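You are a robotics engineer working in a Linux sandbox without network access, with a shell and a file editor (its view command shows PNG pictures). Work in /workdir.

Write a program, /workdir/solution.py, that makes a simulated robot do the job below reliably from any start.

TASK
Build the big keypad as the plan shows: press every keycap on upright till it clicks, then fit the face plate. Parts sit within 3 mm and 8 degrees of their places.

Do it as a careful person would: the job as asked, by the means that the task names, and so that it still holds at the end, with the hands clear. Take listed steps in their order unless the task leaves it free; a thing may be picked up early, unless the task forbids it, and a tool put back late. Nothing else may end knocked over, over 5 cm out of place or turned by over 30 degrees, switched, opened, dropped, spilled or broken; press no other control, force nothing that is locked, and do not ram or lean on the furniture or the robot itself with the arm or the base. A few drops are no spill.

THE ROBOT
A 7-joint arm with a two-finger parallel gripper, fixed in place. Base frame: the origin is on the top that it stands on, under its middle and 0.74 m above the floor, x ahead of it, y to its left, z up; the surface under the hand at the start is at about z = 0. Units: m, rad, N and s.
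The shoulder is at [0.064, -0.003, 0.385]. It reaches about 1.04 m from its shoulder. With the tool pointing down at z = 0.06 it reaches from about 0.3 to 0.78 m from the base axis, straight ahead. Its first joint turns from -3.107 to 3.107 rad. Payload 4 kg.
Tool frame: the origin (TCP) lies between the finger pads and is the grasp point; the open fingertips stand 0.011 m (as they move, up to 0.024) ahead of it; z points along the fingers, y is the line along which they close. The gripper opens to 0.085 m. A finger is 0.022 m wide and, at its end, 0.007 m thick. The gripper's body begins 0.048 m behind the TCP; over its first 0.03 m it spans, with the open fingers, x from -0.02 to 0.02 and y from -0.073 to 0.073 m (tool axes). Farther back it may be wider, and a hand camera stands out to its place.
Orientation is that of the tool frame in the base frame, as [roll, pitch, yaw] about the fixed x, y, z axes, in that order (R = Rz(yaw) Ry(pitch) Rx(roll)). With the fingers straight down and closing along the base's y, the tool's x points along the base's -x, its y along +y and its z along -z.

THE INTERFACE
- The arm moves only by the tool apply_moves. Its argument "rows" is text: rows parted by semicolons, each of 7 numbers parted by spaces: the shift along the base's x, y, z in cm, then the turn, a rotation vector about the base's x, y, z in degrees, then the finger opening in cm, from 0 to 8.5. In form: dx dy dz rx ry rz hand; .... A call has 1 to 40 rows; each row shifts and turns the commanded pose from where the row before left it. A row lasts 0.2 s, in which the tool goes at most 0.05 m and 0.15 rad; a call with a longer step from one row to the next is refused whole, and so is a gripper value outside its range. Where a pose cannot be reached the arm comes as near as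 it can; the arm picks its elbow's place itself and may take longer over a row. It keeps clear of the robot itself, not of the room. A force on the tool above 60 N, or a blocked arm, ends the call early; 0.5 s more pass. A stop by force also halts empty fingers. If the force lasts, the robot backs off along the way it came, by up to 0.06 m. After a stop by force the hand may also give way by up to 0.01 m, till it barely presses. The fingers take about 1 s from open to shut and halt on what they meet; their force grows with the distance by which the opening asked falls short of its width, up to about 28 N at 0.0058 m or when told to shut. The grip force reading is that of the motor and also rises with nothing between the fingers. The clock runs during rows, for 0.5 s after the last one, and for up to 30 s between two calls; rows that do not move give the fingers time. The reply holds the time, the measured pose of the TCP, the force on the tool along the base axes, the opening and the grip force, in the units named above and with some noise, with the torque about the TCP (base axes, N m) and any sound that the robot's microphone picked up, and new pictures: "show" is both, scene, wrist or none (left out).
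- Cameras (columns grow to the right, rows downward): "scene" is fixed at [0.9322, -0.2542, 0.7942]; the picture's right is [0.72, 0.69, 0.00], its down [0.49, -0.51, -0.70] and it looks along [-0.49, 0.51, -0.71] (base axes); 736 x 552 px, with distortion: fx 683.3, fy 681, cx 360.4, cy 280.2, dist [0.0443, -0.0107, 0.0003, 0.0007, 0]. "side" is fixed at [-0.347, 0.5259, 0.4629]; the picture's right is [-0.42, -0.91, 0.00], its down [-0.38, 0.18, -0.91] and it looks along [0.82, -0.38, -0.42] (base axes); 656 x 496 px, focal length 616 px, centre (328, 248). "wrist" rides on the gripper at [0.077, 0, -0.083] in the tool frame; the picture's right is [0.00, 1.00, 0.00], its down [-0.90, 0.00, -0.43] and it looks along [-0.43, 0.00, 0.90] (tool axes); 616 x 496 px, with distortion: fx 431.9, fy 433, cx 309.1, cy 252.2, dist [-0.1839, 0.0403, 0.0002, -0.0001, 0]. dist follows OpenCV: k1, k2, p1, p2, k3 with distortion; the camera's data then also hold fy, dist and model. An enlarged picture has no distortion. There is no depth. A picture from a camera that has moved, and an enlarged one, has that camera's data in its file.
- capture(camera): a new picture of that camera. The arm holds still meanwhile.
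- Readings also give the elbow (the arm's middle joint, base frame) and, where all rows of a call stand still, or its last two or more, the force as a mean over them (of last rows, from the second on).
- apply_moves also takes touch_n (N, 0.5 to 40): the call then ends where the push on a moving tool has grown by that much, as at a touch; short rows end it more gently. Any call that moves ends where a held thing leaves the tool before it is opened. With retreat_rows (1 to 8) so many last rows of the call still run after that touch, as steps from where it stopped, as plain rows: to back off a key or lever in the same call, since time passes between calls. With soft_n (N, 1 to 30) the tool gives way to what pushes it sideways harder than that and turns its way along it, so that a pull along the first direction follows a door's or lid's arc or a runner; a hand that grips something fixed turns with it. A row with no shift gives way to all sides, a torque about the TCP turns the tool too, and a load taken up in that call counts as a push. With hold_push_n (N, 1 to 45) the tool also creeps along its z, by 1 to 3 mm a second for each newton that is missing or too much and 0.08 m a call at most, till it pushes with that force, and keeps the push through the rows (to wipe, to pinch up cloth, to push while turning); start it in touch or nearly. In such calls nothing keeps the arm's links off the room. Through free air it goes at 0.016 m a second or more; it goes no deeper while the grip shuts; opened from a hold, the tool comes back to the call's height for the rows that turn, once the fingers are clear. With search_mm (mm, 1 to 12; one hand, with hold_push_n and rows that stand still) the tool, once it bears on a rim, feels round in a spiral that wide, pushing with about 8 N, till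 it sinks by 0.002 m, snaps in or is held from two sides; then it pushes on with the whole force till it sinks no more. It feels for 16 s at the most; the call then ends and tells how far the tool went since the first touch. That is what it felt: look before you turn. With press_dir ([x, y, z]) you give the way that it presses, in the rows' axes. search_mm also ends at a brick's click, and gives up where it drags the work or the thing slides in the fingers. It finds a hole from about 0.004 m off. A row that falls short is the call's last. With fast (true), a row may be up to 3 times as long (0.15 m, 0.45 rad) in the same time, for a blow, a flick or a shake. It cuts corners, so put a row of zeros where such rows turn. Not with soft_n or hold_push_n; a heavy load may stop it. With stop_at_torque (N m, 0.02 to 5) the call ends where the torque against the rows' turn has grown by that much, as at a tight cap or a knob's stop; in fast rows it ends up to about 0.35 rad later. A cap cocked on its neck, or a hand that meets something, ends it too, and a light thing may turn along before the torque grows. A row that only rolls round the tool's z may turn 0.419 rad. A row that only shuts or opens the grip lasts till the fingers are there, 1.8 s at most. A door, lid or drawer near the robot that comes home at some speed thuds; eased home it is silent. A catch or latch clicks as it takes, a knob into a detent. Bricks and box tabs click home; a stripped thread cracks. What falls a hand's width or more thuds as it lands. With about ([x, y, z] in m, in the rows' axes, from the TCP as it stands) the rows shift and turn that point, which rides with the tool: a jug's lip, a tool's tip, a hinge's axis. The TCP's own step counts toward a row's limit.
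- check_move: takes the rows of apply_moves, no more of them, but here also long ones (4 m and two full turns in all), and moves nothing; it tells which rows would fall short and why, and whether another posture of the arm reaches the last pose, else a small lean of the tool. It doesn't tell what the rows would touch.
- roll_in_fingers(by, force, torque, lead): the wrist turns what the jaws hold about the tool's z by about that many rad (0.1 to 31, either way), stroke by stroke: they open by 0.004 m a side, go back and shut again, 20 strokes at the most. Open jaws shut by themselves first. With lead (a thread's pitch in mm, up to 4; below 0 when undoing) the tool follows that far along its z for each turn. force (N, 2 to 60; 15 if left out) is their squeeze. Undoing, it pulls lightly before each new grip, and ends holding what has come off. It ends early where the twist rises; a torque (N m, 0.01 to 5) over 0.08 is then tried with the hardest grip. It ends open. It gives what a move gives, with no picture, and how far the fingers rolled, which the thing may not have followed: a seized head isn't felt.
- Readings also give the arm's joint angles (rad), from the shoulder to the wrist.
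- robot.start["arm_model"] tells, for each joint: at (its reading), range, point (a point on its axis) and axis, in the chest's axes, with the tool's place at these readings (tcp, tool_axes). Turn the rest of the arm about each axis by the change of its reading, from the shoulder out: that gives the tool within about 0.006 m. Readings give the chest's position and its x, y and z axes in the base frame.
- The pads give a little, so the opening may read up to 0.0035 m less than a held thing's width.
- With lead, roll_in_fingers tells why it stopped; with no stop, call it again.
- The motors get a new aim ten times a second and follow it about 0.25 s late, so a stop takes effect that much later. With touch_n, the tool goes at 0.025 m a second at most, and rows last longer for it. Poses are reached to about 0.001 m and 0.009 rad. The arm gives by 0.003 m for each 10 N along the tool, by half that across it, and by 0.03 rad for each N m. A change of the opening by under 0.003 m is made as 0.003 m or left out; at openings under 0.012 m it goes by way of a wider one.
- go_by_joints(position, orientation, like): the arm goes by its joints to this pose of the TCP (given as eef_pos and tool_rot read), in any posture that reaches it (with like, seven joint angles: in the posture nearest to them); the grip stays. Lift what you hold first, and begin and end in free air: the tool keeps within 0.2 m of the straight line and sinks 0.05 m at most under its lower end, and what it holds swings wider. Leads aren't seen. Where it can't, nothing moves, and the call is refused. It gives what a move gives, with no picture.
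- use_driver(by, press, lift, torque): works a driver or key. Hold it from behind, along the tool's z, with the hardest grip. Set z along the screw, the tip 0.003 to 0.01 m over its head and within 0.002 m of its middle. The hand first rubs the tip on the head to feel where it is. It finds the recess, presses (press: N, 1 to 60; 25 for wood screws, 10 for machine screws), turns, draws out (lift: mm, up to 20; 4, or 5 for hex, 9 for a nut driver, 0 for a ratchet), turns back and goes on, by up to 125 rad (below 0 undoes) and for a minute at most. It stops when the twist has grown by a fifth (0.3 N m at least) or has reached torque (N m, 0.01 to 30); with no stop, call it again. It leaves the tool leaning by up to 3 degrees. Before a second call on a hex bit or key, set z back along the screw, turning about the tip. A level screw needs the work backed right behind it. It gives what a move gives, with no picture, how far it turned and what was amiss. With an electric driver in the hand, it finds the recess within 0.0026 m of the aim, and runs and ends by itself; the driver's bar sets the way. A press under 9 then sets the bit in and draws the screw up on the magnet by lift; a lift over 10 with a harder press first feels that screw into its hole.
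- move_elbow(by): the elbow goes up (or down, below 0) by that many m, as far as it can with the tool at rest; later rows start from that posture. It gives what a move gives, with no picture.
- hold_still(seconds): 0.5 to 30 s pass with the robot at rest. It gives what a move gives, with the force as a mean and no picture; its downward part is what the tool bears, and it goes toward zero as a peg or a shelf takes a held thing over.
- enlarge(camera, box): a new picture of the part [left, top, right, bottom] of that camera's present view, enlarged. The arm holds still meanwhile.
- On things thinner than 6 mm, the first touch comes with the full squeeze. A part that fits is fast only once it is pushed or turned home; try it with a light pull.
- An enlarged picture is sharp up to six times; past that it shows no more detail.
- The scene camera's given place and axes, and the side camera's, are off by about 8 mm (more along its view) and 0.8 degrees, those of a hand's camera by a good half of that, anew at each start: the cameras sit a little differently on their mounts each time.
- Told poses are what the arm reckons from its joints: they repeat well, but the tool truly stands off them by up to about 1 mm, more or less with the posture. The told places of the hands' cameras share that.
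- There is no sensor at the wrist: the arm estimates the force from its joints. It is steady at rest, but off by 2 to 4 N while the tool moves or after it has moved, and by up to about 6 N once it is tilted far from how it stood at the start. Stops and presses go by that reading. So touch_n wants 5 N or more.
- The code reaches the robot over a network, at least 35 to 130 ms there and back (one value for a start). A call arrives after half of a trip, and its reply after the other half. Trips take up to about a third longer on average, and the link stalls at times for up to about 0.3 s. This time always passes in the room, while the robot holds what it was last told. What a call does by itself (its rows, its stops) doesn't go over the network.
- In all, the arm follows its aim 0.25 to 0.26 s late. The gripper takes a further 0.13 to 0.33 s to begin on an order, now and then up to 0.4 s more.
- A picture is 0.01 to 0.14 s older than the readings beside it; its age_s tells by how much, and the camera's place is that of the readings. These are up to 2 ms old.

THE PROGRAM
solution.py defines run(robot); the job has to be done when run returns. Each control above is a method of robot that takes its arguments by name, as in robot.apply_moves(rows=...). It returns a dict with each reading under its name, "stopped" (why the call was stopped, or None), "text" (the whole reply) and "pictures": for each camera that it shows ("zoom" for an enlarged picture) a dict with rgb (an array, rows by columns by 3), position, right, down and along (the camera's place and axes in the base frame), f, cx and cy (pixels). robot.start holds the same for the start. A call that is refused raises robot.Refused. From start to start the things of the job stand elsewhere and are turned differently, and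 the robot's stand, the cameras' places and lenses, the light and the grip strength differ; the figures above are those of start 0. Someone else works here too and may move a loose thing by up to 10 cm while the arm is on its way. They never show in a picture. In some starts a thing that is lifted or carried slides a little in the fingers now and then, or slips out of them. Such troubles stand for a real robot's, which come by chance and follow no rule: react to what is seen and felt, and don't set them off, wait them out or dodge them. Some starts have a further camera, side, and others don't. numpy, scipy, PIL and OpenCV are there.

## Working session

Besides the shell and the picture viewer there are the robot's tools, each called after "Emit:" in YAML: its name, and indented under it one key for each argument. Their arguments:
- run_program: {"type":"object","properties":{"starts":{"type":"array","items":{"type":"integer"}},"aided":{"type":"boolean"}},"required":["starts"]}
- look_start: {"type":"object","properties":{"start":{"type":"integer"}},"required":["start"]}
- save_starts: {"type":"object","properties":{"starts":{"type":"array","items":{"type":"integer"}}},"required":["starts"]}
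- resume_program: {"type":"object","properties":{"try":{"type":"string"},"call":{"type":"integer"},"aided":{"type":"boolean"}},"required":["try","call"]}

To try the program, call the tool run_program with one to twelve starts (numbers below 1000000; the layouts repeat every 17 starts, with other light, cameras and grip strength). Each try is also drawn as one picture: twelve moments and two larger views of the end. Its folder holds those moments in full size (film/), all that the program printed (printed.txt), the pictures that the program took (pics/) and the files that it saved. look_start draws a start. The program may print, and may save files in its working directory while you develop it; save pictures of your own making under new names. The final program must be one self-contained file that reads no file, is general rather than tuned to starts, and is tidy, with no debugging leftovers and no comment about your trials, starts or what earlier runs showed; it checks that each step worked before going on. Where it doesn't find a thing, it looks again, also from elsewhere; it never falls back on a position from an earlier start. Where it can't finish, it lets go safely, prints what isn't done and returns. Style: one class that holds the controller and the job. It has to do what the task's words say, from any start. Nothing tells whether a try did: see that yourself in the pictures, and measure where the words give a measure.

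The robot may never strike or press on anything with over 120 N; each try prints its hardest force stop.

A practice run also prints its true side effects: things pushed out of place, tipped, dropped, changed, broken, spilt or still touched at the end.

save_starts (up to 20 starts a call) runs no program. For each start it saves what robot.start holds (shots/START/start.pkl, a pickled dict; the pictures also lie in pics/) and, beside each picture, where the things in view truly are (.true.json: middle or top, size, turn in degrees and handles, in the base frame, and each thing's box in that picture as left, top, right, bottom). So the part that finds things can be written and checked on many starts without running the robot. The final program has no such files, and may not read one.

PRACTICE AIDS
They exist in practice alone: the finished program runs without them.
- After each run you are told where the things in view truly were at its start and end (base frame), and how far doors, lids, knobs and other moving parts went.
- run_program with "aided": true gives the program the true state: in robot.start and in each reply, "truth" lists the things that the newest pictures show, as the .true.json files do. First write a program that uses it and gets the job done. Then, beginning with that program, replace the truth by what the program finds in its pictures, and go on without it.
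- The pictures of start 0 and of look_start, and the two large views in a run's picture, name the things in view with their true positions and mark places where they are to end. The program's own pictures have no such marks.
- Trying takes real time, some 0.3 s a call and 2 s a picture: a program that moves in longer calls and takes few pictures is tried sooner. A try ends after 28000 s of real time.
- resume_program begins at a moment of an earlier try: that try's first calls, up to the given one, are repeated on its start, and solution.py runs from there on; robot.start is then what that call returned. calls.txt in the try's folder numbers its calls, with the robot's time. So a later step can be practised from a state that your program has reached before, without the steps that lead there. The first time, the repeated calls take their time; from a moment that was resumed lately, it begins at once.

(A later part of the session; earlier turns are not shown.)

```bash
cd /workdir/dev; sed -n 420,720p part2.py; cat debug.py; cat lib.py; cat mk.sh; cat heldset.py
```

```text
        return np.vstack(points)

    def can_place(self, tool, posts):
        return (self.reachable(tool) and abs(angles_of(tool)[1]) < 0.55
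                and clearance(tool, SEAT_OPENING, posts) > 0.0015)

    def plan_grasps(self, name, face, seat, sides, depths, opening):
        """Ways to take a part by the block under a face, so as to set it on its seat; easiest first."""
        obstacles, posts = self.obstacles(name), self.board_obstacles()
        obstacles = obstacles[np.argsort(np.linalg.norm(obstacles - face[:3, 3], axis=1))[:2500]]
        failures = [grasp for grasp in self.failed_grasps if apart(grasp.face, face) < 0.008]
        plans = []
        for side, lean, depth in product(sides, np.radians(np.arange(-35, 56, 5)), depths):
            grip = pinch(side * np.pi / 2, lean, depth)
            grasp, placed = face @ grip, seat @ grip
            if not all(map(self.reachable, [grasp] + way_out(grasp))):
                continue
            cost = (abs(lean) + 0.08 * abs(self.twist_of(grasp)) + 60 * (depths[0] - depth)
                    + (0.06 * abs(self.twist_of(placed)) if self.can_place(placed, posts) else 0.5)
                    + 150 * max(0, 0.004 - clearance(grasp, opening, obstacles))
                    + sum(1.0 for failure in failures if failure.side % 2 == side % 2)
                    + sum(0.5 for failure in failures if failure.side == side and abs(failure.lean - lean) < 0.1))
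            plans.append(SimpleNamespace(face=face, side=side, lean=lean, depth=depth, grip=grip, cost=cost))
        return sorted(plans, key=lambda plan: plan.cost)

    def approach(self, plans, opening):
        """Go to the ready pose of the first plan that the arm can follow with some play; gives it."""
        self.opening = opening
        for plan in plans[:80]:
            grasp = plan.face @ plan.grip
            raised, ready = way_out(grasp)
            play = [shift(x, y) @ grasp for x, y in product((-0.002, 0.002), repeat=2)]
            if self.travel(ready, then=[raised, *play]):
                return plan
        self.take_up_stance()
        return None

    def grasp(self, plan, face, width):
        """Come down on a part from the ready pose, take it and lift it; gives its pose in the hand."""
        grasp = face @ plan.grip
        raised, ready = way_out(grasp)
        if self.move([ready, raised, raised], step=0.015, touch_n=FIRM_TOUCH) and self.settle(raised):
            if not self.move([grasp], step=0.004, touch_n=TOUCH):
                self.lift(0.0007)
            if fingertip_height(inverse(face) @ self.tool) < -0.0045:
                opening = self.opening
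                self.set_opening(0.0)
                if self.holds(width):
                    held = inverse(self.tool) @ face
                    if self.move(way_out(self.tool), step=0.02) and self.holds(width):
                        return held
                    self.put_down_here()
                    return None
                self.set_opening(max(opening, self.reading["gripper_width"] + 0.004))
        self.failed_grasps.append(plan)
        self.move(way_out(self.tool))
        return None

    def put_down_here(self):
        """Lower whatever the fingers hold till it rests on something, let go and draw back."""
        self.move([self.tool])
        if self.holding():
            drop = fingertip_height(self.tool) - self.table_height() + 0.003
            if not self.move([shift(z=-drop) @ self.tool], step=0.004, touch_n=TOUCH):
                self.lift(0.0005)
            self.set_opening(min(self.reading["gripper_width"] + 0.008, WIDE_OPEN))
            self.move(way_out(self.tool))

    def carry(self, held, target, thickness):
        """Carry a part, level and clear of the dowels, to above its target."""
        end = levelled(target, self.board[2, 3] + CARRY_HEIGHT + thickness) @ inverse(held)
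        return self.travel(end, end[2, 3], then=[target @ inverse(held)]) and self.holding()

    # ------------------------------------------------------------ the keycaps

    def plan_key(self, name):
        return self.plan_grasps(name, self.keys[name].pose, self.seat(name), range(4), (0.0105, 0.007), KEY_OPENING)

    def pick_key(self, name):
        """Look closely at a keycap and take it; gives its pose in the hand, or None."""
        plan = self.approach(self.plan_key(name), KEY_OPENING)
        if not plan:
            return None
        key = self.keys.pop(name)
        self.last_seen = key.pose
        face = measure_key(self.close_up(key.pose, 0.032), name, key.pose, ALL_AXES)
        if face is None:
            return None
        key.pose = levelled(face) if tilt_of(face) < 0.1 else face
        held = close_to(key.pose, plan.face, 0.012, 0.15) and self.grasp(plan, key.pose, 2 * KEY_FACE[2])
        if held is None or held is False:
            self.keys[name] = key
            return None
        return held

    def measure_held_key(self, name, held):
        """Where a keycap now sits in the fingers, between which it can only slide and swivel."""
        expected = self.tool @ held
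        across = np.abs(held[1, :2]).argmax()
        face = measure_key(self.close_up(expected, 0.028), name, expected, [0, 1, 2, 3 + across])
        return None if face is None else inverse(self.tool) @ face

    def hover_over_stem(self, name, held):
        """Carry a keycap to its stem and look at both; gives its pose in the hand, or None."""
        for _ in range(2):
            if not self.can_place(self.seat(name) @ inverse(held), self.board_obstacles()):
                return None
            if not self.carry(held, self.seat(name), KEY_HEIGHT):
                return None
            if self.track_board(self.picture()):
                break
            if not self.find_board_again():
                return None
        else:
            if not self.carry(held, self.seat(name), KEY_HEIGHT):
                return None
        return self.measure_held_key(name, held)

    def slip_onto_stem(self, name, held, feel):
        """Lower a keycap till its stem is in it, feeling round for it if told; tells whether it is."""
        home = self.seat(name) @ inverse(held)
        over_stem = shift(z=STEM_TOP + KEY_HEIGHT - SEATED_TOP + 0.004) @ home
        if not (self.move([shift(z=0.022) @ over_stem, over_stem, over_stem], step=0.012, touch_n=FIRM_TOUCH)
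                and self.settle(over_stem)):
            return False
        self.move([shift(z=-0.007) @ home], step=0.002, touch_n=FIRM_TOUCH)
        if feel and self.tool[2, 3] - home[2, 3] > 0.0055:
            self.push_down(FIRM_TOUCH, search_mm=4)
        return self.clicked or -0.003 < self.tool[2, 3] - home[2, 3] < 0.0035

    def press_home(self, name):
        """Press a keycap with the shut fingertips till it clicks; tells whether it is home."""
        on_face = shift(*self.seat(name)[:3, 3]) @ attitude(angles_of(self.tool)[0], 0) @ shift(z=-FINGERTIP)
        self.opening = 0.0
        self.move([shift(z=0.02) @ on_face])
        self.set_opening(0.0)
        self.move([shift(z=-0.007) @ on_face], step=0.004, touch_n=TOUCH)
        if abs(self.tool[2, 3] - on_face[2, 3]) < 0.004:
            for force in PUSHES:
                if not self.clicked:
                    self.push_down(force)
        self.lift(0.05)
        return self.clicked

    def press_on(self, name, held):
        """Put the held keycap on its stem and press it home; tells whether it clicked."""
        for attempt in range(4):
            measured = self.hover_over_stem(name, held)
            if measured is None:
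                break
            held = measured
            home = self.seat(name) @ inverse(held)
            if not self.can_place(home, self.board_obstacles()) or fingertip_height(home) < self.board[2, 3] + 0.004:
                break
            self.clicked = False
            if self.slip_onto_stem(name, held, feel=attempt >= 2):
                self.last_seen = self.seat(name)
                self.set_opening(SEAT_OPENING)
                self.lift(0.03)
                return self.clicked or self.press_home(name)
            self.lift(0.02)
        self.set_aside(name, held)
        return False

    def set_aside(self, name, held):
        """Set a keycap down on the free table before the board, where it is easy to take anew."""
        self.move([self.tool])
        obstacles = self.obstacles()
        for y, x in product((-0.17, -0.23), (0.08, 0.0, 0.16, -0.06)):
            spot = levelled(self.board @ shift(x, y), self.table_height() + KEY_HEIGHT)
            if self.holding() and np.linalg.norm(obstacles[:, :2] - spot[:2, 3], axis=1).min() > 0.055:
                if self.carry(held, spot, KEY_HEIGHT):
                    self.keys[name] = SimpleNamespace(name=name, pose=spot, score=0)
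                    break
        self.last_seen = self.tool @ held
        self.put_down_here()

    def check_keys(self):
        """Look at the board; gives the names of the keycaps that are seen upright on their stems."""
        good = set()
        for twist in (0.0, 0.8, -0.8):
            view = len(good) < len(SEATS) and self.look_at(apply(self.board, (*CIRCUIT[:2], 0)), 0.23, twist)
            if view and (self.track_board(view) or self.find_board_again()):
                view = self.close_up(self.board @ shift(*CIRCUIT[:2], SEATED_TOP), 0.085)
                for name in set(SEATS) - good:
                    pose, score = fit_key(view, name, self.seat(name), LEVEL_AXES, edge_reach=0.0012)
                    if score > 0 and close_to(pose, self.seat(name), 0.003, 0.1):
                        good.add(name)
        return good

    def next_key(self, names):
        """The keycap to take next: one that lies in the way on the board, or else the easiest."""
        def cost(name):
            astray = inside(apply(inverse(self.board), self.keys[name].pose[:3, 3]), BOARD_WOOD)
            return min([plan.cost for plan in self.plan_key(name)], default=9) - 2 * astray

        return min(names, key=cost)

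    def mount_keys(self):
        """Press all keycaps on; tells whether all are seen on their stems in the end."""
        tries = dict.fromkeys(SEATS, 0)
        while True:
            if len(self.seated) == len(SEATS):
                self.seated = self.check_keys()
            wanted = [name for name in SEATS if name not in self.seated and tries[name] < 8]
            if not wanted:
                return len(self.seated) == len(SEATS)
            if not self.survey(lambda: all(name in self.keys for name in wanted), self.last_seen):
                for name in wanted:
                    tries[name] += 0 if name in self.keys else 4
                wanted = [name for name in wanted if name in self.keys]
            if wanted:
                name = self.next_key(wanted)
                tries[name] += 1
                held = self.pick_key(name)
                if held is not None and self.press_on(name, held):
                    self.seated.add(name)

    # ------------------------------------------------------------ the face plate

    def plate_seat(self):
        return self.board @ shift(z=POST_TOP + PLATE_THICKNESS)

    def look_at_plate(self, expected):
        """Look at the plate from above; gives its pose, or None if it isn't about there."""
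        view = self.look_at(expected[:3, 3], 0.26)
        return view and see_plate(view, expected[:3, 3], 0.12)

    def measure_plate(self, expected):
        """The plate's exact pose, from close by, or None if it isn't about where it is expected."""
        return fit_plate(self.picture(), expected, 0.15)

    def pick_plate(self):
        """Take the plate by its display; gives its pose in the hand, or None."""
        display = shift(*DISPLAY[:2], DISPLAY_HEIGHT)
        plans = self.plan_grasps("plate", self.plate @ display, self.plate_seat() @ display, (0, 2), (0.018,),
                                 DISPLAY_OPENING)
        plan = self.approach(plans, DISPLAY_OPENING)
        plate = plan and self.measure_plate(self.plate)
        held = None if plate is None else self.grasp(plan, plate @ display, 2 * DISPLAY[3])
        return None if held is None else held @ inverse(display)

    def lay_plate(self, held):
        """Carry the plate over the dowels and lower it onto them."""
        seat = self.plate_seat()
        over_dowels = shift(z=DOWEL_TOP - POST_TOP + 0.005) @ seat
        for _ in range(4):
            if not self.carry(held, seat, PLATE_THICKNESS + 0.008):
                break
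            for _ in range(3):
                plate = self.measure_plate(self.tool @ held)
                if plate is None or close_to(plate, over_dowels, 0.001, 0.008):
                    break
                held = inverse(self.tool) @ plate
                self.move([over_dowels @ inverse(held)] * 2, step=0.006, touch_n=FIRM_TOUCH)
            if plate is None:
                break
            self.move([shift(z=seat[2, 3] - plate[2, 3] - 0.002) @ self.tool], step=0.002, touch_n=TOUCH)
            plate = self.measure_plate(self.tool @ held)
            if plate is not None and close_to(plate, seat, 0.0025, 0.025):
                self.set_opening(DISPLAY_OPENING)
                self.move(way_out(self.tool), step=0.015)
                return
            self.lift(0.03)
        self.put_down_here()

    def mount_plate(self):
        """Fit the face plate; tells whether it is seen in its place in the end."""
        for _ in range(8):
            last_seen = self.plate
            self.plate = None if last_seen is None else self.look_at_plate(last_seen)
            if not self.survey(lambda: self.plate is not None, last_seen):
                return False
            if close_to(self.plate, self.plate_seat(), 0.002, 0.015):
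                return True
            held = self.pick_plate()
            if held is not None:
                self.lay_plate(held)
                self.plate = levelled(self.tool @ held, self.plate_seat()[2, 3])
        return False

    # ------------------------------------------------------------ the job

    def build(self):
        """Do the job; gives what is left undone, or None."""
        if not self.find_board():
            return "the switch board was not found, so nothing is built"
        if not self.mount_keys():
            missing = ", ".join(name for name in SEATS if name not in self.seated)
            return f"keycaps {missing} are not on, so the face plate is not fitted either"
        if not self.mount_plate():
            return "all keycaps are on, but the face plate is not fitted"
        return None


def run(robot):
    builder = KeypadBuilder(robot)
    undone = builder.build()
    print(f"Not done: {undone}." if undone else "The keypad is built.")


# ======== development tracing ========
import time as _time, pickle as _pickle, traceback as _tb
_plain_run = run
LIMIT = 1000
def _fmt(v):
    if isinstance(v, np.ndarray) and v.shape == (4, 4):
        e = np.degrees(Rotation.from_matrix(v[:3, :3]).as_euler("ZYX"))
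        return "<%.1f %.1f %.1f|%.1f %.1f %.1f>" % (*(v[:3, 3] * 1000), *e)
    if isinstance(v, SimpleNamespace):
        if hasattr(v, "side"): return "plan(side %d lean %.0f depth %.1f cost %.2f)" % (v.side, np.degrees(v.lean), v.depth * 1000, v.cost)
        if hasattr(v, "name"): return "%s:%.2f%s" % (v.name, v.score, _fmt(v.pose))
        return "view"
    if isinstance(v, (list, tuple, set)): return "[" + " ".join(_fmt(x) for x in list(v)[:12]) + "]" if len(v) <= 12 else "[..%d]" % len(v)
    if isinstance(v, np.ndarray): return str(v.round(3).tolist()) if v.size < 8 else "arr"
    if isinstance(v, float): return "%.4g" % v
    if callable(v): return "fn"
    return str(v)
class _Proxy:
    def __init__(self, r): self._r = r; self.start = r.start; self.Refused = r.Refused; self.n = 0; self.log = []; self.t = 0; self.elbow = 0
    def __getattr__(self, name):
        f = getattr(self._r, name)
        def call(**kw):
            rep = f(**kw); self.n += 1
            self.log.append((self.n, name, kw, {k: v for k, v in rep.items() if k != "pictures"}, {c: {k: v for k, v in p.items() if k != "rgb"} for c, p in rep.get("pictures", {}).items()}))
            if "time" in rep: self.t = rep["time"]
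            if self.t > LIMIT: raise SystemError("time limit")
            if name == "check_move":
                if "would fall short" in rep: print("      #%d check: %s" % (self.n, rep["would fall short"][:150]))
            elif "eef_pos" in rep and (rep["stopped"] or "heard" in rep or "hold_push_n" in kw or name != "apply_moves"):
                print("      #%d %s %s pos %s F %s w %s heard %s went %s stop: %s" % (self.n, name, {k: v for k, v in kw.items() if k not in ("rows", "press_dir", "position", "orientation", "like")}, rep["eef_pos"], rep["wrist_force"], rep["gripper_width"], rep.get("heard"), rep.get("the tool went since the first touch"), str(rep["stopped"])[:110]))
            return rep
        return call
def _trace(owner, name, P, depth=[0]):
    f = owner[name] if isinstance(owner, dict) else getattr(owner, name)
    def g(*a, **k):
        n0 = P.n; depth[0] += 1
        try: r = f(*a, **k)
        finally: depth[0] -= 1
        print("  " * depth[0] + "%s(%s) #%d-%d t%.0f -> %s" % (name, " ".join(_fmt(x) for x in a if not isinstance(x, KeypadBuilder)), n0, P.n, P.t, _fmt(r)))
        if name == "calibrate": print("  MOUNT", _fmt(a[0].mount), "BOARD", _fmt(a[0].board)); P.mount = a[0].mount; P.board = a[0].board
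        if name == "track_board": print("      BOARD", _fmt(a[0].board))
        if name == "take_stock": print("  STOCK", " ".join(_fmt(p) for n, p in a[0].keys.items()), "plate", _fmt(a[0].plate))
        return r
    if isinstance(owner, dict): owner[name] = g
    else: setattr(owner, name, g)
def run(robot):
    P = _Proxy(robot); P.mount = P.board = None
    for n in "calibrate take_stock approach grasp put_down_here set_aside measure_held_key press_on pick_key check_keys look_at_plate measure_plate pick_plate lay_plate take_up_stance track_board find_board_again slip_onto_stem press_home right_key".split():
        if hasattr(KeypadBuilder, n): _trace(KeypadBuilder, n, P)
    _trace(_plain_run.__globals__, "measure_key", P)
    try: _plain_run(P)
    except Exception: print(_tb.format_exc()[-1500:]); raise
    finally:
        _pickle.dump(dict(log=P.log, mount=P.mount, board=P.board), open("log.pkl", "wb")); print("cpu", _time.process_time())
import sys, json, pickle, glob, os
sys.path.insert(0,'/workdir/dev')
from main import *
import main
from PIL import Image
def fmt(v):
    if v is None: return 'None'
    e=np.degrees(Rotation.from_matrix(v[:3,:3]).as_euler("ZYX"))
    return "<%.1f %.1f %.1f|%.1f %.1f %.1f>"%(*(v[:3,3]*1000),*e)
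def pose_of(s):
    a=[float(x) for x in s.strip('<>').replace('|',' ').split()]
    p=shift(*(np.array(a[:3])/1000)); p[:3,:3]=Rotation.from_euler("ZYX",a[3:],degrees=True).as_matrix(); return p
def tool_of(rep):
    t=shift(*rep['eef_pos']); t[:3,:3]=Rotation.from_euler('xyz',rep['tool_rot']).as_matrix(); return t
class Run:
    def __init__(s,name):
        s.dir=sorted(glob.glob('/workdir/runs/%s*'%name.rstrip('/')),key=len)[0]
        d=pickle.load(open(s.dir+'/log.pkl','rb')); s.log=d['log']; s.mount=d['mount']; s.board=d['board']
        files=sorted([f for f in glob.glob(s.dir+'/pics/*.png') if not os.path.basename(f).startswith('000_')],key=lambda f:int(os.path.basename(f).split('_')[0]))
        calls=[(e[0],c,p) for e in s.log for c,p in e[4].items()]
        s.pics={}
        if len(files)==len(calls):
            for f,(n,c,p) in zip(files,calls): s.pics[n]=(f,c,p)
        else:
            js=[(f,json.load(open(f[:-3]+'json'))) for f in files]; i=0
            for n,c,p in calls:
                if i<len(js) and js[i][0].endswith(c+'.png') and np.allclose(js[i][1]['position'],p['position'],atol=2e-4): s.pics[n]=(js[i][0],c,p); i+=1
    def view(s,n,mount=True):
        f,c,p=s.pics[n]
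        return make_view(dict(p,rgb=np.array(Image.open(f).convert('RGB'))), s.mount if (mount and c in('wrist','zoom')) else None)
    def tool(s,n):
        for e in reversed(s.log[:n]):
            if 'eef_pos' in e[3]: return tool_of(e[3])
    def rep(s,n): return s.log[n-1][3]
def draw(view,pts,col=(0,255,255),img=None,r=1):
    if img is None: img=view.blurred[0].astype(np.uint8).copy()
    for u,v in project(view,pts):
        if abs(u)<5000 and abs(v)<5000: cv2.circle(img,(int(u*16),int(v*16)),r*16,col,-1,cv2.LINE_AA,4)
    return img
def save(imgs,cols=3,w=500,path='/workdir/view/m.png'):
    h=max(int(i.shape[0]*w/i.shape[1]) for i in imgs); rows=(len(imgs)+cols-1)//cols
    out=np.zeros((rows*h,cols*w,3),np.uint8)
    for k,i in enumerate(imgs):
        j=cv2.resize(i,(w,int(i.shape[0]*w/i.shape[1])),interpolation=cv2.INTER_AREA)
        out[k//cols*h:k//cols*h+j.shape[0],k%cols*w:k%cols*w+w]=j
    Image.fromarray(out).save(path)
cd /workdir/dev; cat part1.py part2.py > main.py; if [ "$1" = final ]; then cp main.py ../solution.py; else cat main.py debug.py > ../solution.py; fi; python3 -m py_compile ../solution.py
from lib import *
import re
def held_cases(runs):
    out=[]
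    for r in runs:
        R=Run(r); first=False; cnt={}
        for l in open(R.dir+'/printed.txt'):
            if l.startswith('pick_key') and '<' in l: first=True
            m=re.match(r'\s+measure_held_key\((\w+) (<.*?>)\) #\d+-(\d+)',l)
            if m and first:
                first=False; h=pose_of(m[2]); k=(m[1],round(yaw_of(h)/1.57)); cnt[k]=cnt.get(k,0)+1
                if cnt[k]<=1 and not(r.startswith('006') and int(m[3])>1440): out.append((r,m[1],h,int(m[3]),R.view(int(m[3])),R.tool(int(m[3]))))
    return out
if __name__=='__main__':
    C=held_cases(['006','009_start0','009_start1/','009_start15'.strip()]); print(len(C)); pickle.dump(C,open('held.pkl','wb'))
```

```bash
cd /workdir; ls runs; ls runs/009_start0 | head -20; wc -l runs/009_start*/printed.txt; nproc; free -g
```

```text
002_start1
003_start0
004_start0
005_start0
006_start0
007_start0
008_start0
009_start0
009_start1
009_start15
calls.txt
film
film.png
log.pkl
pics
printed.txt
solution.py
   509 runs/009_start0/printed.txt
   508 runs/009_start1/printed.txt
   520 runs/009_start15/printed.txt
  1537 total
2
               total        used        free      shared  buff/cache   available
Mem:               3           0           3           0           0           3
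Swap:              0           0           0
```

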